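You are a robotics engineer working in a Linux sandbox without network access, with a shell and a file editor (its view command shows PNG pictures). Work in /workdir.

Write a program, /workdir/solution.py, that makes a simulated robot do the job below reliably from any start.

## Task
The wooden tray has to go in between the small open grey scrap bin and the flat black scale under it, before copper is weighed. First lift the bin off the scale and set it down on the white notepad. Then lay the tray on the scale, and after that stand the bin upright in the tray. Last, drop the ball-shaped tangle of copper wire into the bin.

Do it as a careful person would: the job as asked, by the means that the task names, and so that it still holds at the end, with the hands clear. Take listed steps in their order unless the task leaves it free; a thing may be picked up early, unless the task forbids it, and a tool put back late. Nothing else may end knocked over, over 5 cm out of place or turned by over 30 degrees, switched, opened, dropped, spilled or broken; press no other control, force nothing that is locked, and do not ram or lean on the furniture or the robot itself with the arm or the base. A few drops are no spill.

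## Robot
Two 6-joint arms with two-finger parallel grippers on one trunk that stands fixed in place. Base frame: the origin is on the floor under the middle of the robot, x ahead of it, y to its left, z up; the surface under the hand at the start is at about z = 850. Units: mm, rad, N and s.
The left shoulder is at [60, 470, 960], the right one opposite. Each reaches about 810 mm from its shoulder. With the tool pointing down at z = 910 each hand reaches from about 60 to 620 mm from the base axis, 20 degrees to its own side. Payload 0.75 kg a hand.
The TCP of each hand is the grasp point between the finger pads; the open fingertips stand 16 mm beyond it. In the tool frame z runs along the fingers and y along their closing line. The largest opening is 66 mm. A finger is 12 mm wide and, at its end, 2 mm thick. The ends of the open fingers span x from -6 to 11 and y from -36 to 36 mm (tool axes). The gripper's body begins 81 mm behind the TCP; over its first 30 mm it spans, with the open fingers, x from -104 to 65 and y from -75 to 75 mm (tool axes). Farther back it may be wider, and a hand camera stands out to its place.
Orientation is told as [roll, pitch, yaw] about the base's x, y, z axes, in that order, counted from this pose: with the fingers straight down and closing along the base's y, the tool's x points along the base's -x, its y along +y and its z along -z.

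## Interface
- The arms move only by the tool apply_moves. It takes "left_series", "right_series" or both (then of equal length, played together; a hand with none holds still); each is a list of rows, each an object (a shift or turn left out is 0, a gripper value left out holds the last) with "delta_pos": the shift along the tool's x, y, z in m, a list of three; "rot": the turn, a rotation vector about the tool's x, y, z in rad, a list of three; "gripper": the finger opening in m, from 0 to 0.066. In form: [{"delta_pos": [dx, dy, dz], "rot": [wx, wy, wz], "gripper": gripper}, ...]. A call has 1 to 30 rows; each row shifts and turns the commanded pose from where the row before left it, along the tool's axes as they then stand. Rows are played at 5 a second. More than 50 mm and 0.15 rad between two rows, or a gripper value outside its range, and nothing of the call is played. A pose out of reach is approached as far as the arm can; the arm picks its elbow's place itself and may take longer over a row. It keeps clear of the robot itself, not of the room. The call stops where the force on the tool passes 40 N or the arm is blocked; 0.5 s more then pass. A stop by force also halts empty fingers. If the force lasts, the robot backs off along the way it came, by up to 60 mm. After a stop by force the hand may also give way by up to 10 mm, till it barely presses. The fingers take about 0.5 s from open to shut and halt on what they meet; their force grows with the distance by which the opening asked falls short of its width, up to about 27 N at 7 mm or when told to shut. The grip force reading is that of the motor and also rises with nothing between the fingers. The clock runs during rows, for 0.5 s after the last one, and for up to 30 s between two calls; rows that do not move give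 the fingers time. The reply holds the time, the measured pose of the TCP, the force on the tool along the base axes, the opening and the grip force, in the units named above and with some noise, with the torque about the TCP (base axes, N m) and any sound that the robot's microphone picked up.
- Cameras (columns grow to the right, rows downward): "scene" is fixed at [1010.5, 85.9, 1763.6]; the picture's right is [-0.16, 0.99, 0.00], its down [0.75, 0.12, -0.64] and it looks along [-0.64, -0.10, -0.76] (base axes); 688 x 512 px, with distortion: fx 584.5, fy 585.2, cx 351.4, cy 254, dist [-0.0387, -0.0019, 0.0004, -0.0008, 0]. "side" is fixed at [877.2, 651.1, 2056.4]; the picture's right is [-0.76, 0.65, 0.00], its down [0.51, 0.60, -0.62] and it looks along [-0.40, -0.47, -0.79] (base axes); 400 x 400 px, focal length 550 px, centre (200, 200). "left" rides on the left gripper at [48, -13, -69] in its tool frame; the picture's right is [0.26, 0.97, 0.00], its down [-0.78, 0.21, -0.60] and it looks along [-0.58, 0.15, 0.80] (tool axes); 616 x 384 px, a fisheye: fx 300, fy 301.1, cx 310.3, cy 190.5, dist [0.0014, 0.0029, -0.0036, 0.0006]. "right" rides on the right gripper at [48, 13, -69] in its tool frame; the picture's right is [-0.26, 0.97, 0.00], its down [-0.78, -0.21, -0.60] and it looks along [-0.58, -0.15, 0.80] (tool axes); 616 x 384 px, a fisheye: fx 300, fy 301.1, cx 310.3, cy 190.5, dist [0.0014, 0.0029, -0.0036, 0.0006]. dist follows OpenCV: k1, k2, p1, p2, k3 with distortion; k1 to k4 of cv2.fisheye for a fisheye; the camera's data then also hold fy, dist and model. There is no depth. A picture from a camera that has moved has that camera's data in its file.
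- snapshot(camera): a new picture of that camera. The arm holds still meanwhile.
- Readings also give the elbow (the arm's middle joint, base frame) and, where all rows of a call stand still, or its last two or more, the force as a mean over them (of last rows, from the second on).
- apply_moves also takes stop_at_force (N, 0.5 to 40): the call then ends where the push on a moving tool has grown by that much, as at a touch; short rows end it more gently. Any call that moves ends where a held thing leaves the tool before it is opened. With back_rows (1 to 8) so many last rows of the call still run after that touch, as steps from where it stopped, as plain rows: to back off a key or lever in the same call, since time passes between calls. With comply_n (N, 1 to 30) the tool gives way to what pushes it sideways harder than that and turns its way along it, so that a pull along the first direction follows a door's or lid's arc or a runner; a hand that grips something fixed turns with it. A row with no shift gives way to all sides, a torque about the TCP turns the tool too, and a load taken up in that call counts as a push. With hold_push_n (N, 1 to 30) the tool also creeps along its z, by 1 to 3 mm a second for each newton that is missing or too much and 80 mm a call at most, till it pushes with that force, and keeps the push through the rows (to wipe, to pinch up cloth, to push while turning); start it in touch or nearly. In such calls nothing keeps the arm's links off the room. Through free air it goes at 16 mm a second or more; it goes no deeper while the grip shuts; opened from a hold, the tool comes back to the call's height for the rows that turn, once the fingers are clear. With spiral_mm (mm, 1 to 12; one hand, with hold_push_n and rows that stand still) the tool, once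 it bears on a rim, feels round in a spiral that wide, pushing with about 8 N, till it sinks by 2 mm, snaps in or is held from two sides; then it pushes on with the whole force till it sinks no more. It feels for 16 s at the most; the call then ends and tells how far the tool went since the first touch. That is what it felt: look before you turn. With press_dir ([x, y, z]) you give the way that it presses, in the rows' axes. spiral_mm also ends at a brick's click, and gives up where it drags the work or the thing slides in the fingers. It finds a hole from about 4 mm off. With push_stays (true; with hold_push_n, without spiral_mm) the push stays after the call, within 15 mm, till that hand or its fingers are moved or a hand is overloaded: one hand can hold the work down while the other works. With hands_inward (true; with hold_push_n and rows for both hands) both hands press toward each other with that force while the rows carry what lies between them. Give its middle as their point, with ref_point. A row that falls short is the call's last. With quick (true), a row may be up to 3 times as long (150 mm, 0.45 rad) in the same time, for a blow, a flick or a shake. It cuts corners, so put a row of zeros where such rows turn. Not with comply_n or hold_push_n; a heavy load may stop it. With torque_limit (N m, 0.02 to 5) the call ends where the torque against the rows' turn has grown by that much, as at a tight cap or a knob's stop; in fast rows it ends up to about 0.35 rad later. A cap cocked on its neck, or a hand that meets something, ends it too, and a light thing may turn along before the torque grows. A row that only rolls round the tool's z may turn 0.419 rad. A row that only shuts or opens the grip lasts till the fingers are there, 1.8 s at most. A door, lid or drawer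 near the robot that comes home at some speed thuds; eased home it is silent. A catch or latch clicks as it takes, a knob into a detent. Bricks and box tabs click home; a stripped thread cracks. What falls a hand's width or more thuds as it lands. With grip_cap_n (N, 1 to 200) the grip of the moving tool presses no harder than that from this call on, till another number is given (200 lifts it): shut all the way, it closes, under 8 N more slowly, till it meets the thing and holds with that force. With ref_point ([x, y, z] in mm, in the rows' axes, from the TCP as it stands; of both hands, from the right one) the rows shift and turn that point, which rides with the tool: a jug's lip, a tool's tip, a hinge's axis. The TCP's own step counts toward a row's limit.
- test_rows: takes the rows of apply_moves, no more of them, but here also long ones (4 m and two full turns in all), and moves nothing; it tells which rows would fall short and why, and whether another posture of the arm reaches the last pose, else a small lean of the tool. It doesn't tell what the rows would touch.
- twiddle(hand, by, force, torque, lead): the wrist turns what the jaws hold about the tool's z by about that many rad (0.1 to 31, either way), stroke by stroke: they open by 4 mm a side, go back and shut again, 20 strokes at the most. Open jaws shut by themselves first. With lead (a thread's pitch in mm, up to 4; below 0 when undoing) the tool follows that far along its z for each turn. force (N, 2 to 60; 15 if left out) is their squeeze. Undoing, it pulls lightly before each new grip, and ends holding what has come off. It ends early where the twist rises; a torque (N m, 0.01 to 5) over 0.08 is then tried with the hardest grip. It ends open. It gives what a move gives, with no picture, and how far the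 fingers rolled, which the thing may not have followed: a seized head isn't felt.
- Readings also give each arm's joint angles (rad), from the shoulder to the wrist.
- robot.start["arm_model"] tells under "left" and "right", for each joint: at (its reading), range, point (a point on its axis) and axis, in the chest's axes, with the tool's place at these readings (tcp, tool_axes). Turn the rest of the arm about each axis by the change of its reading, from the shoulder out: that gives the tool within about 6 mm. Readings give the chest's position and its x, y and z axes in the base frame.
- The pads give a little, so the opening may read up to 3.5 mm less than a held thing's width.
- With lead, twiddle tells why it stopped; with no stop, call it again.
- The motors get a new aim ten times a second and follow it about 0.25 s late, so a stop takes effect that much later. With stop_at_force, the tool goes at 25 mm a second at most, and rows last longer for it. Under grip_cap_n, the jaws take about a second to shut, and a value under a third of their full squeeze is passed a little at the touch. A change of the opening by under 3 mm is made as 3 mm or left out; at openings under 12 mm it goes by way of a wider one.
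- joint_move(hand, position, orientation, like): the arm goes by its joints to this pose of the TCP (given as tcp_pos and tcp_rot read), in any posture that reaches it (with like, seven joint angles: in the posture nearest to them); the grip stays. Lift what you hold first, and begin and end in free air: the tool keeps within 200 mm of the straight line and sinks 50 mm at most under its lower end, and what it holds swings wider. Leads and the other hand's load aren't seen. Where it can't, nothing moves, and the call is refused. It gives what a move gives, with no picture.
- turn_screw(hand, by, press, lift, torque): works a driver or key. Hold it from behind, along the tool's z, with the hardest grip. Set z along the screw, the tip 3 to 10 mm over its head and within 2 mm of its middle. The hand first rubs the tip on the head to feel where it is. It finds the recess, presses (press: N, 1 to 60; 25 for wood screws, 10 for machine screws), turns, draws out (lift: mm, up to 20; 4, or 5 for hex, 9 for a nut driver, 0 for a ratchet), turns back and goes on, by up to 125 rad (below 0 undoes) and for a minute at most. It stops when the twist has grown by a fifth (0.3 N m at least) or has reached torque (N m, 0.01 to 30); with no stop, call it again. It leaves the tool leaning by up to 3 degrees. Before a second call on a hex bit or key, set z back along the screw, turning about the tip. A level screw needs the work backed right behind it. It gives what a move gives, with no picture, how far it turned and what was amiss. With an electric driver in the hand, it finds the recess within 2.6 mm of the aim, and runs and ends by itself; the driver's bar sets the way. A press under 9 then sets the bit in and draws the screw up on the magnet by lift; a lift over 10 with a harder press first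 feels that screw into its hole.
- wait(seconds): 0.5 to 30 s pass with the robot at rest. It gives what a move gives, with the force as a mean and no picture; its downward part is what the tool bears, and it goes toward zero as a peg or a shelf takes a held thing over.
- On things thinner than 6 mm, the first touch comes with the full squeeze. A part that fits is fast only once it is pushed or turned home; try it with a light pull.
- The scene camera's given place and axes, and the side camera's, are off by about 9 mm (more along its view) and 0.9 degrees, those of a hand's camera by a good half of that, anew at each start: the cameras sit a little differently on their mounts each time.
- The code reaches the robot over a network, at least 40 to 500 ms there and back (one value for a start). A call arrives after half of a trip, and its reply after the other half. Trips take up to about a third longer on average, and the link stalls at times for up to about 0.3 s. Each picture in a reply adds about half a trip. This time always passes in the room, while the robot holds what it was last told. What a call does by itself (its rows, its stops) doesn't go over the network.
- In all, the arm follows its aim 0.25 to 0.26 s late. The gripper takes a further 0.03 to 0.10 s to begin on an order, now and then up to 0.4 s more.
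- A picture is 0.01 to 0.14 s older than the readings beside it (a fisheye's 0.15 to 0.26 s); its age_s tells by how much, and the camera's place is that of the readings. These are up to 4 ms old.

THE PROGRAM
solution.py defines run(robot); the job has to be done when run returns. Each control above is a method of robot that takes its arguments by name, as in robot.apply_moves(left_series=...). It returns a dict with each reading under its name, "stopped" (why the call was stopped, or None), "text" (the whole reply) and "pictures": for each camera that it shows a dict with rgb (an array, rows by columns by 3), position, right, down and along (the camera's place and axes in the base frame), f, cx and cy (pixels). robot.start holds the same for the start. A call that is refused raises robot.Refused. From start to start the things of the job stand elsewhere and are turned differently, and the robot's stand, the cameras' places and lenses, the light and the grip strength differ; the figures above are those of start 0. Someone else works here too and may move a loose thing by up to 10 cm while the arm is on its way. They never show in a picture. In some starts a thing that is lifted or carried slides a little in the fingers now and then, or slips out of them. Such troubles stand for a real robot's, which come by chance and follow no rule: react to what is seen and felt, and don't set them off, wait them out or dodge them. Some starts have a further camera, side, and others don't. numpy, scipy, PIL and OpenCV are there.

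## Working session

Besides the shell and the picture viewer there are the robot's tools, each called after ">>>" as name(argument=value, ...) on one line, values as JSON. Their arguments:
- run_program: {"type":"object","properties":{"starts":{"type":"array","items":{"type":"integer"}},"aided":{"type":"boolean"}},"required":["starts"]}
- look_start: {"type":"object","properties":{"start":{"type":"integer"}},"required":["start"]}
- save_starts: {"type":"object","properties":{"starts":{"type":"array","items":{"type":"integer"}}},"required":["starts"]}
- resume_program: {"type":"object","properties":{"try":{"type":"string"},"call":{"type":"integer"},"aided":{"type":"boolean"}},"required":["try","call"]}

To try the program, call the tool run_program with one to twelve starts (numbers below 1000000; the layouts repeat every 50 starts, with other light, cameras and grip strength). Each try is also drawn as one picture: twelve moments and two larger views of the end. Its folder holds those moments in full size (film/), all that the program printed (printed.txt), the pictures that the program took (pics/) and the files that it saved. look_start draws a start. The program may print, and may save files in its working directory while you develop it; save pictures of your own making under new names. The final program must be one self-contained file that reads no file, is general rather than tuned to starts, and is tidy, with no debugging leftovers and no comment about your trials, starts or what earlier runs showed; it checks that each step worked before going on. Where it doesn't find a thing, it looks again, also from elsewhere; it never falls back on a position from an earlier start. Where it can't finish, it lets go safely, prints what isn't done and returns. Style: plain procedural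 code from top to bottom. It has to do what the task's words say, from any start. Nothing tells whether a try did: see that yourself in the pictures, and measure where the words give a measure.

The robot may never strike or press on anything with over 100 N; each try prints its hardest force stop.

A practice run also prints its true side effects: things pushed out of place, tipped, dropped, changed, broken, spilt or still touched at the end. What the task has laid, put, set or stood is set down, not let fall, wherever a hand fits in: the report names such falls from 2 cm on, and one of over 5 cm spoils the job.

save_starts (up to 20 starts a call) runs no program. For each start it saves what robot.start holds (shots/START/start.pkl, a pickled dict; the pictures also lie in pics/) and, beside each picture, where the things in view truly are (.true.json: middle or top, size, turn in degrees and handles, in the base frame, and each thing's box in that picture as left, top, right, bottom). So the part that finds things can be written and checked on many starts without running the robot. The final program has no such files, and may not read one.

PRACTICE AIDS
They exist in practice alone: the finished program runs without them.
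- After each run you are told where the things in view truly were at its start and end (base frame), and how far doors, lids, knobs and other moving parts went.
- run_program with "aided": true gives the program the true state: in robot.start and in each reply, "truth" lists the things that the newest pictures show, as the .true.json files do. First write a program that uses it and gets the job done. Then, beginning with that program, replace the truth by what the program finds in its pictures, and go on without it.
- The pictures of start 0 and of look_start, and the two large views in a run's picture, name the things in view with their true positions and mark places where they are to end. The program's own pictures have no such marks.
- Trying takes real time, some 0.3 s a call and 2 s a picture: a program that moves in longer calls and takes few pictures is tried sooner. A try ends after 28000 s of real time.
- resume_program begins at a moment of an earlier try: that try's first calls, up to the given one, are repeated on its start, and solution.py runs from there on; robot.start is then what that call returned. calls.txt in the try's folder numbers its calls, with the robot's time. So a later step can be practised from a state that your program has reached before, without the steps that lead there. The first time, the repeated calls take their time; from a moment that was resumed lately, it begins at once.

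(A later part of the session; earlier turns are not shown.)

```bash
cd /workdir; cat dev/see.py
```

```text
from itertools import product

import cv2
import numpy as np
from numpy.linalg import inv, norm
from scipy.ndimage import gaussian_filter1d
from scipy.spatial.transform import Rotation

# Lengths are in mm and angles in rad. A pose is a 4 x 4 matrix in the base frame.
TABLE = 850.0
DEG = np.pi / 180
UP = np.array([0.0, 0.0, 1.0])
HANDS = ("left", "right")


# ---------------------------------------------------------------- geometry

def turn(vector):
    return Rotation.from_rotvec(vector).as_matrix()


def angles(matrix):
    return Rotation.from_matrix(matrix[:3, :3]).as_rotvec()


def pose(matrix, place):
    result = np.eye(4)
    result[:3, :3], result[:3, 3] = matrix[:3, :3], place
    return result


def level(place, yaw):
    return pose(turn(yaw * UP), place)


def shifted(frame, by):
    return pose(frame, frame[:3, 3] + by)


def twisted(frame, twist, pivot):
    """The frame turned about the pivot by twist[3:] and shifted by twist[:3]."""
    spin = turn(twist[3:])
    return pose(spin @ frame[:3, :3], spin @ (frame[:3, 3] - pivot) + pivot + twist[:3])


def placed(frame, points):
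    return np.asarray(points, float) @ frame[:3, :3].T + frame[:3, 3]


def yaw_of(frame):
    return np.arctan2(frame[1, 0], frame[0, 0])


def tilt_of(frame):
    return np.arccos(min(frame[2, 2], 1.0))


def wrap(angle, period=2 * np.pi):
    return (angle + period / 2) % period - period / 2


# ---------------------------------------------------------------- shapes
# Each thing's frame lies in the middle of its underside, with x along its length.

def corners(half_x, half_y, z):
    return np.array([[half_x, half_y, z], [-half_x, half_y, z], [-half_x, -half_y, z], [half_x, -half_y, z]], float)


def sides(ring, trim=4):
    return [(ring[i], ring[(i + 1) % 4], trim) for i in range(4)]


def walls(upper, lower):
    return [(upper[i], upper[(i + 1) % 4], lower[(i + 1) % 4], lower[i]) for i in range(4)]


def patch(half_x, half_y, z):
    return [[x, y, z] for x in np.linspace(-half_x, half_x, 5) for y in np.linspace(-half_y, half_y, 4)]


def shape(edges, faces=(), spots=(), step=12):
    """Points along the edges with their directions, the faces as triangles, and spots of plain colour."""
    points, ways = [], []
    for start, end, trim in edges:
        length = norm(np.subtract(end, start))
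        way = np.subtract(end, start) / length
        count = max(1, round((length - 2 * trim) / step))
        for along in trim + (np.arange(count) + 0.5) * (length - 2 * trim) / count:
            points.append(start + along * way)
            ways.append(way)
    quads = np.array(faces, float).reshape(-1, 4, 3)
    return {"points": np.array(points), "ways": np.array(ways), "spots": np.array(spots, float),
            "faces": np.concatenate([quads[:, [0, 1, 2]], quads[:, [0, 2, 3]]])}


def bin_shape(a=117.1, b=72.0, a0=113.8, b0=71.2, hf=70, po=62.9, l0=36.4, l1=61, lw=52.8, lx=118.2, fx=114, z0=1.6):
    rim, foot = corners(a, b, 125), corners(a0, b0, z0)
    lip = np.array([[fx, -po, hf], [fx, po, hf]])
    posts = np.array([[a, -po, 125], [a, po, 125]])
    label = np.array([[lx, -lw, l0], [lx, lw, l0], [lx, lw, l1], [lx, -lw, l1]])
    edges = sides(rim, 8)[:3] + sides(foot, 8) + sides(label, 2) + [(rim[i], foot[i], 6) for i in range(4)]
    edges += [(lip[0], lip[1], 4), (lip[0], posts[0], 4), (lip[1], posts[1], 4)]
    faces = walls(rim, foot)[:3] + [foot, (foot[3], foot[0], lip[1], lip[0]),
                                    (foot[3], lip[0], posts[0], rim[3]), (foot[0], lip[1], posts[1], rim[0])]
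    return shape(edges, faces, patch(90, 62, 5) + patch(90, 62, 110))


def tray_shape(a=130, b=100, w=10.2, fl=8.4):
    rim, foot, inner, floor = corners(a, b, 30), corners(a, b, 0), corners(a - w, b - w, 30), corners(a - w, b - w, fl)
    return shape(sides(rim) + sides(foot) + sides(inner) + sides(floor),
                 walls(rim, foot) + walls(rim, inner) + walls(inner, floor) + [floor], patch(120, 90, 20))


def pad_shape(a=105.4, b=74.7, h=6.8, s=83.9):
    top = corners(a, b, h)
    return shape(sides(top) + [([s, -b, h], [s, b, h], 4)], [top], np.add(patch(85, 66, h), [-11, 0, 0]))


def scale_shape(a=109.3, b=84, h=12):
    top = corners(a, b, h)
    return shape(sides(top, 20), [top], patch(100, 78, h))


def finger_shape():
    edges = []
    for side in (1, -1):
        outer, tip, front, back, root = np.array([[15.9, 49.3, -20], [8.5, 33.9, 15.9], [8.5, 32.8, 15.9],
                                                  [-1.3, 32.7, 15.9], [-23, 38.7, -45]]) * [1, side, 1]
        edges += [(outer, tip, 2), (front, back, 2), (back, root, 4)]
    return shape(edges, step=3)


SHAPES = {"bin": bin_shape(), "tray": tray_shape(), "pad": pad_shape(), "scale": scale_shape(),
          "wad": shape([], [], patch(32, 18, 36)), "fingers": finger_shape()}
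SIZES = {"bin": (119, 75, 125), "tray": (130, 100, 30), "pad": (106, 75, 8), "wad": (49, 31, 72)}  # half, half, height
WAD = np.array([49.6, 30.3, 36.7])  # half sizes of the rounded lump
POWER = [1.56, 36.2]
# Mean and spread of brightness, red over green and green over blue (logarithms, less the table's).
COLOURS = {"bin": ((-0.18, -0.06, -0.09), (0.25, 0.03, 0.035)), "tray": ((-0.25, 0.16, 0.2), (0.35, 0.045, 0.06)),
           "pad": ((0.52, -0.06, -0.08), (0.16, 0.07, 0.08)), "scale": ((-1.0, -0.04, -0.08), (0.35, 0.05, 0.06)),
           "wad": ((-0.6, 0.57, 0.39), (0.5, 0.2, 0.17))}


def box(name, margin=0):
    half_x, half_y, height = np.add(SIZES[name], margin)
    return np.vstack([corners(half_x, half_y, 0), corners(half_x, half_y, height)])


def wad_extreme(normals):
    """The points of the wad's skin (about its middle) that have these outward normals."""
    q = POWER[0]
    scaled = normals * WAD
    return WAD * np.sign(scaled) * (np.abs(scaled) / norm(scaled, q, axis=-1, keepdims=True)) ** (q - 1)


def wad_outline(eye):
    """Points and directions of the wad's outline as seen from the eye, in the wad's frame."""
    eye = eye - POWER[1] * UP
    toward = eye / norm(eye)
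    first = np.cross(toward, [0.36, 0.48, 0.8])
    first /= norm(first)
    around = np.linspace(0, 2 * np.pi, 48, endpoint=False)[:, None]
    outward = np.cos(around) * first + np.sin(around) * np.cross(toward, first)
    normals = outward
    for _ in range(4):
        sine = np.minimum((wad_extreme(normals) * normals).sum(1, keepdims=True) / norm(eye), 0.95)
        normals = outward * np.sqrt(1 - sine ** 2) + toward * sine
    return wad_extreme(normals) + POWER[1] * UP, np.cross(toward, outward)


# ---------------------------------------------------------------- pictures

def project(view, camera, points):
    """Pixels of points in a picture taken from the given camera pose."""
    x, y, z = np.moveaxis((points - camera[:3, 3]) @ camera[:3, :3], -1, 0)
    k = view.get("dist", np.zeros(5))
    if view.get("model") == "fisheye":
        radius = np.hypot(x, y) + 1e-9
        angle = np.arctan2(radius, z)
        gain = angle * np.polyval([k[3], k[2], k[1], k[0], 1], angle ** 2) / radius
        u, v = x * gain, y * gain
    else:
        x, y = x / z, y / z
        square = x * x + y * y
        gain = 1 + square * (k[0] + square * (k[1] + square * k[4])) + 2 * k[2] * y + 2 * k[3] * x
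        u, v = x * gain + k[3] * square, y * gain + k[2] * square
    return np.stack([view["f"] * u + view["cx"], view.get("fy", view["f"]) * v + view["cy"]], -1)


def sample(image, pixels):
    flat = pixels.reshape(len(pixels), -1, 2).astype(np.float32)
    values = cv2.remap(image, flat, None, cv2.INTER_LINEAR, borderMode=cv2.BORDER_REPLICATE)
    return values.reshape(pixels.shape[:-1] + image.shape[2:])


def inside(view, pixels, margin=4):
    return ((pixels > margin) & (pixels < np.array(view["rgb"].shape[1::-1]) - 1 - margin)).all(-1)


def make_view(name, picture, balls):
    """A picture with its camera's told pose, the balls that stand for the robot in it and its edge layers."""
    axes = Rotation.from_matrix(np.column_stack([picture["right"], picture["down"], picture["along"]]))
    log = np.log(picture["rgb"].astype(np.float32) + 20)
    redness = log[..., 0] - log[..., 1]
    copper = cv2.morphologyEx(np.clip(redness, 0.15, 0.45), cv2.MORPH_CLOSE, np.ones((5, 5)))
    return dict(picture, name=name, told=pose(axes.as_matrix(), picture["position"]), balls=balls,
                log=log, copper=np.dstack([copper] * 3))


def hidden(eye, points, faces, balls):
    """Which points have a triangle or a ball (x, y, z, radius) between them and the eye."""
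    rays = points - eye
    length = norm(rays, axis=1, keepdims=True)
    rays = rays / length
    one, two, back = faces[:, 1] - faces[:, 0], faces[:, 2] - faces[:, 0], eye - faces[:, 0]
    normals = np.cross(one, two)
    slant = -rays @ normals.T + 1e-9
    depth = (back * normals).sum(1) / slant
    u, v = -rays @ np.cross(back, two).T / slant, -rays @ np.cross(one, back).T / slant
    behind_face = (u >= 0) & (v >= 0) & (u + v <= 1) & (depth > 0) & (depth < length - 2)
    depth = rays @ (balls[:, :3] - eye).T
    behind_ball = (norm(balls[:, :3] - eye, axis=1) ** 2 - depth ** 2 < balls[:, 3] ** 2) & (depth > 0) & (depth < length)
    return behind_face.any(1) | behind_ball.any(1)


def outline(view, poses, name):
    """The points of a thing's edges that the view shows, and the edges' directions there."""
    camera, frame = poses[view["name"]], poses[name]
    points, ways = SHAPES[name]["points"], SHAPES[name]["ways"]
    balls = view["balls"]
    if name == "wad":
        points, ways = wad_outline(placed(inv(frame), camera[:3, 3]))
    elif "wad" in poses:
        balls = np.vstack([balls, np.append(placed(poses["wad"], POWER[1] * UP), 42)])
    points, ways = placed(frame, points), ways @ frame[:3, :3].T
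    faces = np.concatenate([placed(poses[other], SHAPES[other]["faces"]) for other in poses if other in SHAPES])
    shown = inside(view, project(view, camera, points)) & ((points - camera[:3, 3]) @ camera[:3, 2] > 5)
    shown &= ~hidden(camera[:3, 3], points, faces, balls)
    return points[shown], ways[shown]


def measure(view, camera, layer, points, ways, reach):
    """Look across each edge for steps in the picture.

    Returns how a shift of each point moves it across its edge, and the offsets and strengths of the
    best steps. The unit is a pixel, or more where a pixel is finer than the shapes are known.
    """
    pixels = project(view, camera, points)
    slopes = np.stack([project(view, camera, points + axis) - pixels for axis in np.eye(3)], 1)
    along = np.einsum("ni,nij->nj", ways, slopes)
    size = norm(along, axis=1, keepdims=True)
    along = along / size
    across = along[:, ::-1] * [-1, 1]
    slopes = np.einsum("nij,nj->ni", slopes, across)
    unit = np.hypot(1, 0.5 * norm(slopes, axis=1, keepdims=True))
    offsets = np.arange(-reach - 1, reach + 1.1, 0.5)
    comb = (pixels[:, None, None] + offsets[:, None, None] * (across * unit)[:, None, None]
            + np.linspace(-1, 1, 5)[:, None] * (along * np.clip(5 * size, 1, 5))[:, None, None])
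    rise = norm(gaussian_filter1d(sample(view[layer], comb).mean(2), 1.0, axis=1, order=1), axis=2)
    before, here, after = rise[:, :-2], rise[:, 1:-1], rise[:, 2:]
    places = offsets[1:-1] + 0.25 * (before - after) / np.minimum(before - 2 * here + after, -1e-6)
    strength = np.where((here > before) & (here >= after), here ** 2 / (here ** 2 + 0.025 ** 2), 0)
    best = np.argsort(-here * (strength > 0), axis=1)[:, :3 + reach // 4]
    return slopes / unit, np.take_along_axis(places, best, 1), np.take_along_axis(strength, best, 1)


def fit(views, poses, names, free, reach=12, tries=60):
    """Adjust poses till the named things' edges lie on steps in the pictures.

    free gives a pivot and the six spreads (shift, turn) for each thing or camera that may move.
    Returns the new poses and, for each named thing, how well each of its visible points matches (0 to 1).
    """
    poses, first = dict(poses), dict(poses)
    spread = np.concatenate([np.maximum(spreads, 1e-6) for _, spreads in free.values()])
    state, chance = np.zeros(len(spread)), np.random.default_rng(0)
    searches = [(reach, tries, np.geomspace(reach / 3, end, 8)) for end in (2, 1)]
    for reach, tries, widths in searches + [(6, 1, (2, 1.5, 1)), (4, 1, (1, 1, 0.8))]:
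        rows, places, strengths, owners = [], [], [], []
        for view in views:
            for name in names:
                points, ways = outline(view, poses, name)
                if len(points) < 4:
                    continue
                slopes, place, strength = measure(view, poses[view["name"]], "copper" if name == "wad" else "log",
                                                  points, ways, reach)
                rows.append(np.hstack([np.hstack([slopes, np.cross(points - pivot, slopes)])
                                       * ((key == name) - (key == view["name"])) for key, (pivot, _) in free.items()]))
                places.append(place)
                strengths.append(strength)
                owners += [name] * len(points)
        if not rows:
            return first, dict.fromkeys(names, np.zeros(0))
        rows, strengths = np.vstack(rows) * spread, np.vstack(strengths)
        places = np.vstack(places) + (rows @ state)[:, None]
        products = (rows[:, :, None] * rows[:, None, :]).reshape(len(rows), -1)
        guesses = state + chance.normal(size=(tries, len(state))) * np.linspace(0, 1.3, tries)[:, None]
        for width in widths:
            pull = strengths * np.exp(-0.5 * ((places - (guesses @ rows.T)[..., None]) / width) ** 2)
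            match, target = pull.max(2), places[np.arange(len(rows)), pull.argmax(2)]
            normal = (match @ products).reshape(tries, len(state), -1) + np.eye(len(state)) * width ** 2
            guesses = np.linalg.solve(normal, ((match * target) @ rows)[..., None])[..., 0]
        best = np.argmax(match.sum(1) - 1.5 * (guesses ** 2).sum(1))
        state = guesses[best]
        for (key, (pivot, _)), twist in zip(free.items(), (state * spread).reshape(-1, 6)):
            poses[key] = twisted(first[key], twist, pivot)
    owners = np.array(owners)
    return poses, {name: match[best][owners == name] for name in names}


def spreads(xy, z, tilt, yaw):
    return np.array([xy, xy, z, tilt * DEG, tilt * DEG, yaw * DEG])


def tones(view, camera):
    """Brightness, red over green and green over blue of each pixel, with the table as the grey card."""
    values = np.log(cv2.GaussianBlur(view["rgb"].astype(np.float32), (0, 0), 1) + 20)
    values = values @ np.float32([[1 / 3, 1, 0], [1 / 3, -1, 1], [1 / 3, 0, -1]])
    pixels = project(view, camera, np.mgrid[330:720:10, -550:500:10, TABLE:TABLE + 1].reshape(3, -1).T)
    return values - np.median(sample(values, pixels[inside(view, pixels)]), axis=0)


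def likeness(view, camera, name):
    """How much each pixel has the thing's colour, from 0 to 1."""
    mean, spread = np.float32(COLOURS[name])
    return np.exp(-0.5 * (((tones(view, camera) - mean) / spread) ** 2).sum(2))


def clutter_map(view, poses):
    """How many pixels each pixel lies from anything coloured that is no thing of the job."""
    camera = poses[view["name"]]
    coloured = np.uint8(norm(tones(view, camera)[..., 1:], axis=2) > 0.13)
    for name in {"tray", "pad", "wad"} & set(poses):
        rim = cv2.convexHull(np.int32(project(view, camera, placed(poses[name], box(name, 6)))))
        cv2.fillConvexPoly(coloured, rim, 0)
    coloured = cv2.morphologyEx(coloured, cv2.MORPH_OPEN, np.ones((5, 5)))
    return cv2.distanceTransform(1 - coloured, cv2.DIST_L2, 3) - cv2.distanceTransform(coloured, cv2.DIST_L2, 3)


def candidates(view, camera, name, height, near, radius):
    """The likeliest upright poses of a thing at this height, by its colour and the run of its edges."""
    colour = likeness(view, camera, name)
    smooth = cv2.GaussianBlur(view["copper" if name == "wad" else "log"], (0, 0), 1.2)
    dy, dx = np.gradient(smooth, axis=(0, 1))
    runs = np.dstack([(dx * dx - dy * dy).sum(2), 2 * (dx * dy).sum(2)]) / ((dx * dx + dy * dy).sum(2) + 0.002)[..., None]
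    runs = 2 * cv2.GaussianBlur(runs, (0, 0), 2)
    grid = np.mgrid[-radius:radius:8, -radius:radius:8, height:height + 1].reshape(3, -1).T + [near[0], near[1], 0]
    grid = grid[(grid[:, 0] > 220) & (grid[:, 0] < 850)]
    spots = project(view, camera, grid[:, None] + SHAPES[name]["spots"] * [0.5, 0.5, 1])
    share = (sample(colour, spots) * inside(view, spots)).mean(1)
    grid = grid[np.argsort(-share)[:min(1200, 1 + (share > 0.12).sum())]]
    bare, found = dict(view, balls=np.zeros((0, 4))), []
    for yaw in np.arange(0, 360 if name in ("bin", "pad") else 180, 7.5) * DEG:
        frame = level(grid[0], yaw)
        points, ways = (part[::2] for part in outline(bare, {view["name"]: camera, name: frame}, name))
        if not len(points):
            continue
        dx, dy = (project(view, camera, points + ways) - project(view, camera, points)).T
        wanted = np.stack([dy * dy - dx * dx, -2 * dx * dy], 1) / (dx * dx + dy * dy)[:, None]
        moves = (grid - grid[0])[:, None]
        score = (sample(runs, project(view, camera, points + moves)) * wanted).sum(2).mean(1)
        score += sample(colour, project(view, camera, placed(frame, SHAPES[name]["spots"]) + moves)).mean(1)
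        found.append((score.max(), level(grid[score.argmax()], yaw)))
    return [frame for _, frame in sorted(found, key=lambda entry: -entry[0])[:4]]


def evidence(match):
    """How much more the edges match than they would by chance."""
    return (match - 0.42).sum()


def find(views, poses, name, height, slack=0):
    """Search for a thing that stands at this height, give or take slack. Returns its pose, or None."""
    known = name in poses
    options = [pose(poses[name], [*poses[name][:2, 3], height])] if known else []
    for view in views:
        options += candidates(view, poses[view["name"]], name, height, *((poses[name][:3, 3], 200) if known else ((480, 0), 640)))
    best, most = None, 5
    for frame in options:
        free = {name: (frame[:3, 3], spreads(8, slack, slack / 3, 4))}
        fitted, match = fit(views, dict(poses, **{name: frame}), [name], free, 12 + slack // 2, 20 + 10 * slack)
        if evidence(match[name]) > most:
            best, most = fitted[name], evidence(match[name]) + 1
    return best
```

```bash
cd /workdir; cat dev/act.py
```

```text
from see import *


class Trouble(Exception):
    """A step did not work; the text says what was noticed."""


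# ---------------------------------------------------------------- arms
# The job is a dict: the robot and its last reply, and for each hand
# how the hand lies off its readings (error) and how its camera sits (mount); then the poses of the
# things and fixed cameras, and the hand's pose in the frame of each thing that is held (grips).

DOWN = np.diag([-1.0, 1.0, -1.0])
WRIST = np.array([0.0, 0.0, -200.0])  # in the tool's frame
SOFTNESS = np.array([0.0073, 0.0042])  # of shoulder and elbow, rad per N m
SINKING = np.array([-1.8, -1.7])  # their friction on the way down, N m
HAND_FOR = {"bin": "right", "tray": "left", "wad": "left"}
WEIGHTS = {"bin": 2.2, "tray": 2.4, "wad": 1.0}  # N, as the joints feel them


def reading(job, hand):
    return pose(Rotation.from_euler("xyz", job["reply"][hand + "_tcp_rot"]).as_matrix() @ DOWN, job["reply"][hand + "_tcp_pos"])


def corrected(job, hand, told):
    error = job["error"][hand]
    return pose(error[:3, :3] @ told[:3, :3], told[:3, 3] + error[:3, 3])


def as_told(job, hand, true):
    error = job["error"][hand]
    return pose(error[:3, :3].T @ true[:3, :3], true[:3, 3] - error[:3, 3])


def hand_pose(job, hand):
    return corrected(job, hand, reading(job, hand))


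def tool(place, yaw=0.0, lean=0.0):
    """Fingers down, facing the way of yaw and leaning so that the tips reach that way."""
    return pose(turn(yaw * UP) @ turn([0, -lean, 0]) @ DOWN, place)


def heading(frame):
    """The way that a tool faces."""
    return np.arctan2(-frame[0, 1], frame[1, 1])


def apart(one, other):
    """Distance and angle between two poses."""
    return norm(one[:3, 3] - other[:3, 3]), norm(angles(one[:3, :3].T @ other[:3, :3]))


def nearer_end(frame, other):
    """The frame, or the frame turned end for end, whichever points more as the other does."""
    return frame if frame[:3, 0] @ other[:3, 0] > 0 else frame @ level([0, 0, 0], np.pi)


def between(start, end, share):
    spin = turn(share * angles(end[:3, :3] @ start[:3, :3].T))
    return pose(spin @ start[:3, :3], start[:3, 3] + share * (end[:3, 3] - start[:3, 3]))


def strain(job, hand, goal):
    """How much a pose asks of the arm's length or of its wrist: 0 in easy reach, about 100 at the limit."""
    goal = as_told(job, hand, goal)
    wrist = goal[:3, 3] - 200 * goal[:3, 2] - job["shoulder"][hand]
    length, out = norm(wrist), norm(wrist[:2])
    rise = np.arctan2(wrist[2], out) - np.arccos(np.clip((length ** 2 - 3636) / (600 * length), -1, 1))
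    forearm = np.append(wrist[:2] / out * np.cos(rise), np.sin(rise))
    bend = np.arccos(forearm @ goal[:3, 2])
    twist = abs(wrap(heading(goal) - np.arctan2(wrist[1], wrist[0])))
    return max(0, 0.5 * (length - 530), 3 * (length - 572), 500 * (bend - 2.0), 150 * (twist - 2.1))


def send(job, hand, rows):
    job["reply"] = job["robot"].apply_moves(**{hand + "_series": rows})
    if job["reply"]["stopped"]:
        raise Trouble("the %s arm %s" % (hand, job["reply"]["stopped"]))


def play(job, hand, way):
    """Shift the command as from the first of these poses through the others."""
    rows = [inv(before) @ after for before, after in zip(way, way[1:])]
    send(job, hand, [{"delta_pos": (row[:3, 3] / 1000).tolist(), "rot": angles(row).tolist()} for row in rows])


def joints(job, hand):
    """The common axis of shoulder and elbow, their places, their levers on the hand (m) and the torques that they feel (N m)."""
    now, pivots = reading(job, hand), np.array([job["shoulder"][hand], job["reply"][hand + "_elbow"]])
    arms = placed(now, WRIST) - pivots
    axis = np.cross(UP, arms[0]) / norm(arms[0, :2])
    return axis, pivots, norm((now[:3, 3] - pivots)[:, :2], axis=1) / 1000, np.cross(axis, arms) @ job["reply"][hand + "_force"] / 1000


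def pressure(job, hand):
    """With how many N a sinking hand presses on what is under it."""
    _, _, levers, torques = joints(job, hand)
    return (SINKING[0] - torques[0]) / levers[0]


def step(job, hand, goal, speed=20):
    """One straight move toward the goal. It begins by taking up the play that friction leaves in shoulder and elbow."""
    now, goal = reading(job, hand), as_told(job, hand, goal)
    distance, angle = apart(now, goal)
    count = int(min(29, 1 + max(distance, 250 * angle) // speed))
    way = [between(now, goal, i / count) for i in range(count + 1)]
    axis, pivots, levers, torques = joints(job, hand)
    turns = np.linalg.lstsq(np.cross(axis, placed(now, WRIST) - pivots).T, placed(goal - now, WRIST), rcond=None)[0]
    load = sum(WEIGHTS[name] for name in job["grips"] if HAND_FOR[name] == hand)
    limits = load * levers + np.where(turns > 0, SINKING, [1.3 + 3.8 * levers[0], 2.1])
    spare = SOFTNESS * (np.sign(turns) * (torques - limits) - 0.4)
    for pivot, extra in zip(pivots[::-1], (np.sign(turns) * np.clip(spare, 0, np.minimum(12 * np.abs(turns), [0.045, 0.02])))[::-1]):
        way = [twisted(frame, np.append([0, 0, 0], extra * axis), pivot) for frame in way]
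    play(job, hand, [now] + way)


def move(job, hand, goal, within=5.0, stride=60, speed=15):
    """Go straight to the goal in strides, then make up for the lag till the hand is within so many mm."""
    start = hand_pose(job, hand)
    distance, angle = apart(start, goal)
    count = int(1 + max(distance, 180 * angle) // stride)
    for i in range(1, count):
        step(job, hand, between(start, goal, i / count), speed)
    spare = 40 + distance / count
    for _ in range(8):
        distance, angle = apart(hand_pose(job, hand), goal)
        if max(distance, 130 * angle) < within or spare < 0:
            break
        step(job, hand, goal, speed)
        spare -= distance
    if apart(hand_pose(job, hand), goal)[0] > within + 25:
        raise Trouble("the %s hand does not get to its place" % hand)


def travel(job, hand, goal, height=TABLE + 125):
    """Go to the goal through free air, at this height or higher."""
    now = hand_pose(job, hand)
    if apart(now, goal)[0] > 40:
        for way in (now, goal):
            move(job, hand, pose(way, [*way[:2, 3], max(height, way[2, 3])]), 15, 120, 30)
    move(job, hand, goal, 8)


def park(job, hand):
    """Take the hand to where its camera overlooks its half of the table and it hides nothing."""
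    travel(job, hand, tool([290, 310 if hand == "left" else -310, TABLE + 280], 0, 8 * DEG))


def lower(job, hand, goal, least=-14, most=3.5):
    """Sink toward the goal till something bears most N, or to least mm over it. Returns the height over it."""
    height, lag = (hand_pose(job, hand) - goal)[2, 3], 0
    while height > least + 2 and lag < (1 if pressure(job, hand) > most else 30):
        drop = np.clip(height - 4, 4, 12)
        step(job, hand, shifted(goal, (height - drop) * UP), 4)
        before, height = height, (hand_pose(job, hand) - goal)[2, 3]
        lag = lag + drop - (before - height) if before - height < drop / 2 else 0
    relief = 1000 * SOFTNESS[0] * pressure(job, hand) * joints(job, hand)[2][0] ** 2
    if relief > 2:
        play(job, hand, [reading(job, hand), shifted(reading(job, hand), min(relief, 20) * UP)])
    return height


def fingers(job, hand, opening):
    """Open or shut the fingers. Returns the opening that they reach."""
    send(job, hand, [{"gripper": opening / 1000}, {}, {}, {}])
    return job["reply"][hand + "_grip_width"]


# ---------------------------------------------------------------- looking

HEIGHTS = {"bin": TABLE + 18, "tray": TABLE, "pad": TABLE, "wad": TABLE}


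def finger_balls(job, hand):
    half = job["reply"][hand + "_grip_width"] / 2
    balls = np.array([[x, side * (half + y), z, radius] for side in (1, -1) for x, y, z, radius in
                      ((3, 3, 11, 8), (2, 6, 0, 11), (0, 11, -13, 15), (0, 16, -28, 19), (0, 22, -45, 24))])
    return np.column_stack([placed(hand_pose(job, hand), balls[:, :3]), balls[:, 3]])


def arm_balls(job, hand):
    body = placed(hand_pose(job, hand), [[0, 0, -200], [0, 0, -150], [0, 45, -95], [0, -45, -95], [-65, 0, -105], [25, 0, -100]])
    elbow = job["reply"][hand + "_elbow"]
    middles = np.vstack([body, np.linspace(body[0], elbow, 7), np.linspace(elbow, job["shoulder"][hand], 7)])
    return np.vstack([finger_balls(job, hand), np.column_stack([middles, np.full(len(middles), 46)])])


def snap(job, *cameras):
    job["reply"] = job["robot"].wait(seconds=0.5)
    return [make_view(name, job["robot"].snapshot(camera=name)["pictures"][name],
                      finger_balls(job, name) if name in HANDS else np.vstack([arm_balls(job, hand) for hand in HANDS]))
            for name in cameras]


def calibrate_fixed(job):
    """Find the things, and from their known sizes and the level table how the fixed cameras really sit."""
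    views = snap(job, *job["fixed"])
    poses = {view["name"]: view["told"] for view in views}
    names = list(HEIGHTS)
    for attempt in range(5):
        eye = poses["scene"][:3, 3]
        for name, height in HEIGHTS.items():
            frame = find(views[:1], poses, name, height, 3 if attempt else 10)
            if frame is not None:
                poses[name] = level(eye + (frame[:3, 3] - eye) * (height - eye[2]) / (frame[2, 3] - eye[2]), yaw_of(frame))
        seen = [name for name in names if name in poses]
        free = {name: (poses[name][:3, 3], spreads(25, 0, 0, 2)) for name in seen}
        poses, match = fit(views[:1], poses, seen, dict(free, scene=(eye, spreads(7, 7, 0.6, 0.6))), 9, 1)
        if attempt and all(evidence(part) > 0.25 * len(part) for part in match.values()):
            break
    if len(seen) < 2:
        raise Trouble("the things of the job are not in sight")
    if len(views) > 1:
        poses, _ = fit(views[1:], poses, seen, {"side": (poses["side"][:3, 3], spreads(15, 10, 1, 1))}, 28, 200)
        free.update({name: (poses[name][:3, 3], spreads(7, 7, 0.6, 0.6)) for name in job["fixed"]})
        poses, _ = fit(views, poses, seen, free, 6, 1)
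    job["poses"] = poses


def calibrate_mount(job, view):
    """Find how a hand's camera sits from the open fingers in its picture. Returns whether they were found."""
    hand = view["name"]
    told = job["told mount"][hand]
    poses, match = fit([dict(view, balls=np.zeros((0, 4)))], {hand: told, "fingers": np.eye(4)}, ["fingers"],
                       {hand: (told[:3, 3], spreads(5, 5, 0.35, 0.35))}, 40, 200)
    job["mount"][hand] = poses[hand]
    return evidence(match["fingers"]) > 0.45 * len(SHAPES["fingers"]["points"])


def locate_hand(job, view, spread, reach=26):
    """Find how the hand lies off its readings from the things in its picture. Returns whether enough was seen."""
    hand, poses = view["name"], job["poses"]
    told = view["told"] @ inv(job["told mount"][hand])
    guess = corrected(job, hand, told)
    names = [name for name in poses if name in SHAPES]
    poses, match = fit([view], dict(poses, **{hand: guess @ job["mount"][hand]}), names, {hand: (guess[:3, 3], spread)}, reach, 200)
    if evidence(np.concatenate(list(match.values()))) < 6:
        return False
    true = poses[hand] @ inv(job["mount"][hand])
    job["error"][hand] = pose(true[:3, :3] @ told[:3, :3].T, true[:3, 3] - told[:3, 3])
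    return True


def calibrate_hand(job, hand):
    fingers(job, hand, 66)
    for shift in ([0, 0, 0], [40, 0, -30], [-40, 0, -60]):
        move(job, hand, shifted(hand_pose(job, hand), shift))
        view, = snap(job, hand)
        if calibrate_mount(job, view) and locate_hand(job, view, spreads(10, 4, 2.5, 3), 44):
            return
    raise Trouble("the %s hand's camera does not show its fingers and the things" % hand)


def update(job, views, name, slack=0):
    """Search for a thing in these views and note its pose. Returns whether it was seen."""
    poses = job["poses"]
    before = poses.get(name)
    frame = find(views, poses, name, HEIGHTS[name] if before is None else before[2, 3], slack)
    if frame is not None:
        poses[name] = frame if before is None else nearer_end(frame, before)
    return frame is not None
```

```bash
cd /workdir; cat dev/job.py
```

```text
from act import *


# ---------------------------------------------------------------- planning

HELD_OPENINGS = {"bin": (0.8, 9), "tray": (6, 19), "wad": (45, 67)}
SKEW = 25 * DEG  # by so much the wad may lie askew for the fingers to go round it
# Outer points of the left hand with its fingers open: the rail, the fingers, the camera and the wrist.
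BODY = np.array([[x, side * y, z] for side in (1, -1) for x, y, z in
                 ((24, 75, -81), (-24, 75, -81), (24, 75, -111), (24, 35, -81), (20, 62, -45), (-20, 62, -45),
                  (15, 48, -15), (35, 30, -150), (35, 30, -200))] + [[64, 12, -57], [64, -13, -57], [64, -38, -57]])


def camera_height(lean):
    """How far the hand camera's housing stays above the TCP of a leaning hand."""
    return 57 * np.cos(lean) - 64 * np.sin(lean)


def gap(name, frame, other, other_frame):
    """The free distance in the plan between two things; below 0 where they overlap."""
    points = wad_outline(1e4 * UP)[0] if other == "wad" else SHAPES[other]["points"]
    beyond = np.abs(placed(inv(frame) @ other_frame, points)[:, :2]) - SIZES[name][:2]
    return (norm(np.maximum(beyond, 0), axis=1) + np.minimum(beyond.max(1), 0)).min()


def room(job, points):
    """By about how many mm the scene camera shows each point to be clear of the other things on the table."""
    view, distances = job["clutter"]
    camera = job["poses"]["scene"]
    return sample(distances, project(view, camera, points)) * norm(points - camera[:3, 3], axis=1) / view["f"]


def rim_grip(job, name, goals):
    """The easiest grip on a long wall that reaches the thing and one of its goals, in the thing's frame, and that goal."""
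    hand, frame, options = HAND_FOR[name], job["poses"][name], []
    for lean in np.arange(0, 34, 3) * DEG:
        across, up = (72, 125 - min(15, camera_height(lean) - 4)) if name == "bin" else (95, 25)
        for goal, side, yaw, along in product(goals, (1, -1), (0, np.pi), (0, 25, 50)):
            grip = tool([-along * np.cos(yaw), side * across, up], yaw, lean)
            worst = max(strain(job, hand, shifted(way @ grip, 30 * UP)) for way in (frame, goal))
            worst += 0.2 * strain(job, hand, between(frame, goal, 0.5) @ grip)
            options.append((worst + 25 * lean + (0.25 if name == "bin" else 0.8) * along + 8 * apart(frame, goal)[1]
                            + 0.02 * norm((frame @ grip)[:2, 3]), grip, goal))
    return min(options, key=lambda option: option[0])[1:]


def bearing(job, place):
    """The direction from the left shoulder to a place."""
    way = place - job["shoulder"]["left"]
    return np.arctan2(way[1], way[0])


def awkwardness(job, poses, frame):
    """How hard a low pose is for the left hand, by its reach and by how near it comes to what stands about."""
    points = placed(frame, BODY)
    clear = room(job, points[points[:, 2] < TABLE + 130]).min()
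    cost = strain(job, "left", shifted(frame, 15 * UP)) + max(0, 18 - clear) + max(0, 6 - clear)
    for name in ("bin", "tray"):
        clear = (np.abs(placed(inv(poses[name]), points)) - SIZES[name]).max(1).min()
        cost += max(0, 18 - clear) + 2 * max(0, 8 - clear)
    return cost


def wad_skew(job, grip):
    return wrap(heading(grip) - yaw_of(job["poses"]["wad"]), np.pi)


def wad_grip(job, skew=SKEW):
    """The handiest grip on the wad with the tray on the scale, at most so skew to the wad. Returns its cost and its pose."""
    poses, options = dict(job["poses"]), []
    if not tray_on_scale(job):
        poses["tray"] = tray_goal(job)
    middle = placed(poses["wad"], 38 * UP)
    for aside, lean, short in product(range(-90, 91, 5), (0, 10, 20, 25, 30, 35, 40, 45, 50, 55), (7, 14)):
        grip = tool(middle, bearing(job, middle) + aside * DEG, lean * DEG) @ level([0, 0, -short], 0)
        askew = abs(wad_skew(job, grip))
        if askew <= skew:
            options.append((awkwardness(job, poses, grip) + 0.15 * lean + 0.4 * short + 20 * min(askew, SKEW) ** 2, grip))
    return min(options, key=lambda option: option[0])


def twist_pose(job, angle):
    """Where the fingertips best come to rest on the wad to twist it by this angle. Returns the cost and the pose."""
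    poses, options = job["poses"], []
    top = placed(poses["wad"], 70 * UP)
    for aside, lean in product(range(-60, 61, 5), range(20, 61, 5)):
        start = level(top, bearing(job, top) + aside * DEG) @ tool([-7 * np.sin(lean * DEG), 0, 0], 0, lean * DEG)
        across = np.sign(angle) * wad_skew(job, start) % np.pi
        options.append((max(awkwardness(job, poses, frame) for frame in (start, twisted(start, [0, 0, 0, 0, 0, angle], top)))
                        + 0.15 * lean + 100 * max(0, 38 * DEG - across, across - 110 * DEG), start))
    return min(options, key=lambda option: option[0])


def twist_angle(job):
    """By how much to twist the wad next so that it is handier to grip; 0 if that is not worth it."""
    cost, grip = wad_grip(job, np.pi)
    angle = np.sign(wad_skew(job, grip)) * 32 * DEG
    return angle if wad_grip(job)[0] > cost + 0.4 * twist_pose(job, angle)[0] + 3 else 0


def drop_pose(job):
    """Where the left hand gets the wad lowest into the bin."""
    frame, options = job["poses"]["bin"], []
    for along, lean in product((-45, -20, 0, 20, 45), np.arange(0, 56, 5) * DEG):
        place = placed(frame, [along, 0, 125 - min(25, camera_height(lean) - 8)])
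        goal = tool(place, bearing(job, place), lean)
        options.append((strain(job, "left", pose(goal, [*place[:2], frame[2, 3] + 185])) + place[2] + 0.1 * abs(along), goal))
    return min(options, key=lambda option: option[0])[1]


def tray_goal(job):
    """Across the scale, clear of its keys on the near side, and as central as the wad, the way to it and the bin allow."""
    poses, options = job["poses"], []
    way_in = level(poses["wad"][:3, 3], bearing(job, poses["wad"][:3, 3])) @ level([-55, 0, 0], 0)
    for along, aside in product((31, 28), range(-36, 37, 4)):
        goal = poses["scale"] @ level([along, aside, 18], np.pi / 2)
        clear = min([9] + [gap("tray", goal, name, poses[name]) for name in (("wad", "bin") if bin_on_pad(job) else ("wad",))])
        options.append((0.2 * abs(aside) + 0.4 * max(0, abs(aside) - 20) - 0.1 * along - 1.5 * clear
                        - 0.4 * min(20, gap("tray", goal, "wad", way_in)), goal))
    return min(options, key=lambda option: option[0])[1]


def pad_goal(job):
    """On the notepad, as central and as square to it as leaves room for the tray on the scale."""
    pad, tray, options = job["poses"]["pad"], tray_goal(job), []
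    away = (pad - tray)[:3, 3] * [1, 1, 0] / norm((pad - tray)[:2, 3])
    for spin, shift in product(np.arange(-30, 91, 5) * DEG, range(0, 41, 5)):
        goal = level(pad[:3, 3] + shift * away + 8 * UP, yaw_of(job["poses"]["scale"]) + spin)
        skew = abs(wrap(yaw_of(goal) - yaw_of(pad), np.pi))
        options.append((0.5 * shift + 10 * skew + 5 * abs(spin) - min(25, gap("tray", tray, "bin", goal)), goal))
    return min(options, key=lambda option: option[0])[1]


def tray_path(job, goal):
    """Two way points that take the tray low over the table and round what stands there."""
    poses, options = job["poses"], []
    start = pose(poses["tray"], [*poses["tray"][:2, 3], goal[2, 3]])
    rim = SHAPES["tray"]["points"][SHAPES["tray"]["points"][:, 2] == 30]
    for back, first, second in product((0, 25, 50, 75), (0, 0.35, 0.6), (0.6, 0.8, 1)):
        one, two = between(start, goal, first), between(start, goal, second)
        way = [start, pose(start, [start[0, 3] - back, one[1, 3], goal[2, 3]]),
               pose(goal, [start[0, 3] - back if second < 1 else goal[0, 3], two[1, 3], goal[2, 3]]), goal]
        steps = [between(a, b, share) for a, b in zip(way, way[1:]) for share in (0.25, 0.5, 0.75, 1)]
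        crowding = 0
        for frame in steps:
            points = placed(frame, rim)
            clear = [25, *room(job, points)[points[:, 0] > poses["scale"][0, 3]]]
            crowding += 25 - min(clear + [gap("tray", frame, name, poses[name]) for name in ("wad", "bin")])
        worst = max(strain(job, "left", frame @ job["grips"]["tray"]) for frame in steps)
        options.append((worst + 0.5 * crowding + 0.2 * back + first + abs(second - 0.8), way[1:3]))
    return min(options, key=lambda option: option[0])[1]


# ---------------------------------------------------------------- checks

def lies_at(frame, goal, spans):
    """Whether a thing lies level and within these distances of a goal, along the goal's axes."""
    return tilt_of(frame) < 3.5 * DEG and (np.abs(placed(inv(goal), frame[:3, 3])) < spans).all()


def bin_on_pad(job):
    return lies_at(job["poses"]["bin"], shifted(job["poses"]["pad"], 8 * UP), (50, 50, 8))


def tray_on_scale(job):
    tray, middle = job["poses"]["tray"], job["poses"]["scale"] @ level([36, 0, 18], 0)
    return lies_at(tray, middle, (15, 46, 8)) and abs(tray[:3, 0] @ middle[:3, 0]) < 0.1


def bin_in_tray(job):
    return lies_at(job["poses"]["bin"], job["poses"]["tray"] @ level([0, 0, 8], 0), (14, 26, 9))


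def wad_in_bin(job, views):
    """Whether copper shows through the bin's mouth."""
    for view in views:
        camera, mouth = job["poses"][view["name"]], placed(job["poses"]["bin"], np.mgrid[-108:109:4, -64:65:4, 125:126].reshape(3, -1).T)
        if (sample(likeness(view, camera, "wad"), project(view, camera, mouth)) > 0.2).sum() > 25:
            return True
    return False


def holds(job, name):
    least, most = HELD_OPENINGS[name]
    return least < job["reply"][HAND_FOR[name] + "_grip_width"] < most


def check_grip(job, name):
    if not holds(job, name):
        raise Trouble("the %s is not in the fingers" % name)


def see_held(job, name):
    """Measure how the bin or the tray lies in the hand. Returns the fixed cameras' views."""
    *views, close = snap(job, *job["fixed"], HAND_FOR[name])
    check_grip(job, name)
    now = hand_pose(job, HAND_FOR[name])
    poses = dict(job["poses"], **{name: now @ inv(job["grips"][name])})
    poses, match = fit(views, poses, [name], {name: (now[:3, 3], spreads(5, 8, 6, 3))}, 24, 200)
    if evidence(match[name]) < 0.15 * len(match[name]) + 3:
        raise Trouble("the %s is not seen in the hand" % name)
    job["poses"][name], job["grips"][name] = poses[name], inv(poses[name]) @ now
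    return views


# ---------------------------------------------------------------- handling

def approach(job, name, plan, above=55):
    """Bring the open fingers over a thing, following it if it has been moved. Returns the hand's pose for the grip."""
    hand, poses = HAND_FOR[name], job["poses"]
    for _ in range(4):
        before, grip = poses[name], plan()
        travel(job, hand, shifted(grip, above * UP), TABLE + (200 if bin_in_tray(job) else 125))
        *views, close = snap(job, *job["fixed"], hand)
        if not update(job, views, name, 0 if name == "wad" else 2):
            raise Trouble("the %s is no longer seen where it was" % name)
        distance, angle = apart(before, poses[name])
        if locate_hand(job, close, spreads(4, 3, 1.2, 1.2)) and distance < 15 and angle < 8 * DEG:
            return poses[name] @ inv(before) @ grip
    raise Trouble("the hand does not find its place over the %s" % name)


def shut_on(job, name):
    job["grips"][name] = inv(job["poses"][name]) @ hand_pose(job, HAND_FOR[name])
    fingers(job, HAND_FOR[name], 0)
    check_grip(job, name)


def take_by_rim(job, name, goals):
    """Grip a long wall from above, unless the thing is held already. Returns the goal that suits the grip."""
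    hand, poses = HAND_FOR[name], job["poses"]
    if name not in job["grips"]:
        fingers(job, hand, 44)
        grip = approach(job, name, lambda: poses[name] @ rim_grip(job, name, goals)[0])
        if lower(job, hand, grip, -14 if name == "tray" else 0) > 12:
            raise Trouble("the fingers do not get down over the %s's wall" % name)
        shut_on(job, name)
    return min(goals, key=lambda goal: strain(job, hand, shifted(goal, 30 * UP) @ job["grips"][name]) + 8 * apart(poses[name], goal)[1])


def carry(job, name, goal, within=6.0):
    hand = HAND_FOR[name]
    try:
        move(job, hand, goal @ job["grips"][name], within, 40, 10)
    finally:
        job["poses"][name] = hand_pose(job, hand) @ inv(job["grips"][name])
    check_grip(job, name)


def hover(job, name, goal, within):
    """Carry the thing to a pose and correct by sight till it is there. Returns the last views."""
    for _ in range(5):
        carry(job, name, goal, 0.6 * within)
        views = see_held(job, name)
        miss = (job["poses"][name] - goal)[:3, 3] * [1, 1, 0.5]
        if max(norm(miss), 110 * apart(job["poses"][name], goal)[1]) < within:
            break
    return views


def lift(job, name, height):
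    frame = job["poses"][name]
    hover(job, name, level([*frame[:2, 3], height], yaw_of(frame)), 7)


def set_down(job, name, goal, above, within):
    """Line the thing up over its goal, lower it till it bears, see that it sits right and let go."""
    hand = HAND_FOR[name]
    hover(job, name, shifted(goal, above * UP), within)
    lower(job, hand, goal @ job["grips"][name])
    see_held(job, name)
    if not lies_at(job["poses"][name], goal, (within + 4, within + 4, 9)):
        raise Trouble("the %s does not come to rest at its goal" % name)
    job["poses"][name] = level([*job["poses"][name][:2, 3], goal[2, 3]], yaw_of(job["poses"][name]))
    del job["grips"][name]
    fingers(job, hand, 34)


def withdraw(job):
    """Note what has slipped out, and take the empty hands up and away."""
    for name in [name for name in job["grips"] if not holds(job, name)]:
        frame = job["poses"][name]
        job["poses"][name] = level([*frame[:2, 3], TABLE if name == "wad" else frame[2, 3] - 25], yaw_of(frame))
        job["loose"].add(name)
        del job["grips"][name]
    for hand in HANDS:
        now = hand_pose(job, hand)
        if hand not in [HAND_FOR[name] for name in job["grips"]]:
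            if now[2, 3] < TABLE + 200:
                fingers(job, hand, max(34, job["reply"][hand + "_grip_width"]))
                move(job, hand, shifted(now, 35 * UP - 45 * now[:3, 2]), 15, 30)
            park(job, hand)


def look_over(job):
    """See where the free things are now. Look again through the hands' cameras, and from elsewhere, for one that is not found."""
    poses = job["poses"]
    views = snap(job, *job["fixed"])
    job["wad in bin"] = "wad" not in job["grips"] and wad_in_bin(job, views)
    for name in ("bin", "tray", "wad"):
        if name in job["grips"] or (name == "wad" and job["wad in bin"]):
            continue
        slack = 0 if name == "wad" else 15 if name in job["loose"] else 2
        if not update(job, views, name, slack) and not look_again(job, views, name, slack):
            raise Trouble("the %s is not found" % name)
        job["loose"].discard(name)
    job["clutter"] = views[0], clutter_map(views[0], poses)


def look_again(job, views, name, slack):
    """Search for a thing through the cameras of the empty hands, from several places."""
    for place in ((290, 310), (330, 170), (380, 400)):
        for hand in set(HANDS) - {HAND_FOR[held] for held in job["grips"]}:
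            travel(job, hand, tool([place[0], place[1] * (1 if hand == "left" else -1), TABLE + 280], 0, 15 * DEG))
            view, = snap(job, hand)
            locate_hand(job, view, spreads(4, 3, 1.2, 1.2))
            job["poses"][hand] = hand_pose(job, hand) @ job["mount"][hand]
            if update(job, [view], name, slack):
                return True
    return False


# ---------------------------------------------------------------- the steps

def bin_to_pad(job):
    """put the bin on the notepad"""
    poses = job["poses"]
    height = max(TABLE + 42, poses["tray"][2, 3] + 44 if gap("tray", poses["tray"], "bin", poses["bin"]) < -20 else 0)
    take_by_rim(job, "bin", [pad_goal(job)])
    lift(job, "bin", height)
    halfway = between(poses["bin"], shifted(pad_goal(job), (height - TABLE - 8) * UP), 0.35)
    update(job, hover(job, "bin", halfway, 14), "pad")
    goal = pad_goal(job)
    set_down(job, "bin", goal, height - goal[2, 3], 7)


def tray_to_scale(job):
    """lay the tray on the scale"""
    poses = job["poses"]
    if "wad" in job["grips"]:
        put_down(job, "wad")
        return
    if "tray" not in job["grips"]:
        views = snap(job, *job["fixed"])
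        if not update(job, views, "scale") and gap("tray", poses["tray"], "scale", poses["scale"]) > 0 and not look_again(job, views, "scale", 0):
            raise Trouble("the scale is not found")
    goal = tray_goal(job)
    goal = take_by_rim(job, "tray", [goal, goal @ level([0, 0, 0], np.pi)])
    lift(job, "tray", goal[2, 3] + 22)
    for way in tray_path(job, shifted(goal, 22 * UP)):
        views = hover(job, "tray", way, 12)
    set_down(job, "tray", goal, 22, 4)


def turn_wad(job):
    """turn the wad so that the fingers fit round it"""
    poses = job["poses"]
    fingers(job, "left", 66)
    for _ in range(3):
        angle = twist_angle(job)
        if not angle:
            return
        start = approach(job, "wad", lambda: twist_pose(job, angle)[1], 32)
        move(job, "left", shifted(start, 24 * UP), 3)
        press = 12 if lower(job, "left", start, -6) > -4 else 4
        now, middle = reading(job, "left"), as_told(job, "left", poses["wad"])[:3, 3]
        play(job, "left", [now] + [twisted(now, [0, 0, -press, 0, 0, part], middle) for part in np.linspace(0, angle, 12)])
        poses["wad"] = poses["wad"] @ level([0, 0, 0], angle)
        now = hand_pose(job, "left")
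        move(job, "left", pose(now, [*now[:2, 3], TABLE + 102]), 6)
        if not update(job, snap(job, *job["fixed"]), "wad"):
            raise Trouble("the wad is not seen after the twist")


def take_wad(job):
    """pick up the wad"""
    fingers(job, "left", 66)
    grip = approach(job, "wad", lambda: wad_grip(job)[1])
    move(job, "left", shifted(grip, 50 * UP), 3)
    if lower(job, "left", grip, 0, 8) > 12:
        raise Trouble("the fingers do not get down round the wad")
    shut_on(job, "wad")
    carry(job, "wad", shifted(job["poses"]["wad"], 22 * UP), 8)
    if not bin_in_tray(job):
        now = hand_pose(job, "left")
        carry(job, "wad", pose(now, [*job["free place"], now[2, 3]]) @ inv(job["grips"]["wad"]), 10)


def bin_to_tray(job):
    """stand the bin in the tray"""
    poses = job["poses"]
    goal = level(poses["tray"][:3, 3] + 8 * UP, yaw_of(poses["tray"]))
    goal = take_by_rim(job, "bin", [goal, goal @ level([0, 0, 0], np.pi)])
    lift(job, "bin", goal[2, 3] + 38)
    update(job, hover(job, "bin", between(poses["bin"], shifted(goal, 38 * UP), 0.4), 12), "tray")
    goal = nearer_end(level(poses["tray"][:3, 3] + 8 * UP, yaw_of(poses["tray"])), goal)
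    set_down(job, "bin", goal, 38, 3)


def drop_wad(job):
    """drop the wad into the bin"""
    goal = drop_pose(job)
    travel(job, "left", pose(goal, [*goal[:2, 3], job["poses"]["bin"][2, 3] + 188]), job["poses"]["bin"][2, 3] + 188)
    check_grip(job, "wad")
    lower(job, "left", goal, 0)
    job["poses"]["wad"] = shifted(job["poses"]["bin"], 5 * UP)
    for _ in range(4):
        fingers(job, "left", 66)
        if fingers(job, "left", 30) < 40:
            break


def put_down(job, name):
    """Lower a held thing straight down till it bears, and let go."""
    hand = HAND_FOR[name]
    frame = hand_pose(job, hand) @ inv(job["grips"][name])
    lower(job, hand, pose(frame, [*frame[:2, 3], TABLE]) @ job["grips"][name])
    job["poses"][name] = hand_pose(job, hand) @ inv(job["grips"].pop(name))
    fingers(job, hand, 66 if name == "wad" else 34)


def next_step(job):
    if not tray_on_scale(job) and not bin_on_pad(job):
        return bin_to_pad
    lying = "wad" not in job["grips"] and not job["wad in bin"]
    if lying and twist_angle(job):
        return turn_wad
    if not tray_on_scale(job):
        return tray_to_scale
    if lying:
        return take_wad
    if not bin_in_tray(job):
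        return bin_to_tray
    return drop_wad if "wad" in job["grips"] else None


def begin(robot):
    start = robot.start
    job = {"robot": robot, "reply": start, "poses": {}, "grips": {}, "mount": {}, "loose": set(),
           "fixed": [name for name in ("scene", "side") if name in start["pictures"]],
           "error": {hand: np.eye(4) for hand in HANDS},
           "shoulder": {hand: np.add(start["chest position"], start["arm_model"][hand]["point"][1]) for hand in HANDS}}
    job["told mount"] = {hand: inv(reading(job, hand)) @ make_view(hand, start["pictures"][hand], None)["told"] for hand in HANDS}
    return job


def calibrate(job):
    calibrate_fixed(job)
    for hand in HANDS:
        calibrate_hand(job, hand)
    poses = job["poses"]
    for name in HEIGHTS:
        if name not in poses and not look_again(job, [], name, 0):
            raise Trouble("the %s is not found" % name)
    poses["scale"] = nearer_end(poses["bin"] @ level([-20, 0, -18], 0), np.eye(4))
    job["free place"] = poses["tray"][:2, 3]


def work(job):
    task = None
    for _ in range(24):
        try:
            withdraw(job)
            if "scale" not in job["poses"]:
                calibrate(job)
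            if not {"bin", "tray"} & set(job["grips"]):
                look_over(job)
                task = next_step(job)
            if task is None:
                print("The job is done.")
                return
            task(job)
        except Trouble as trouble:
            print("Trouble:", trouble)
    print("Not done")
```

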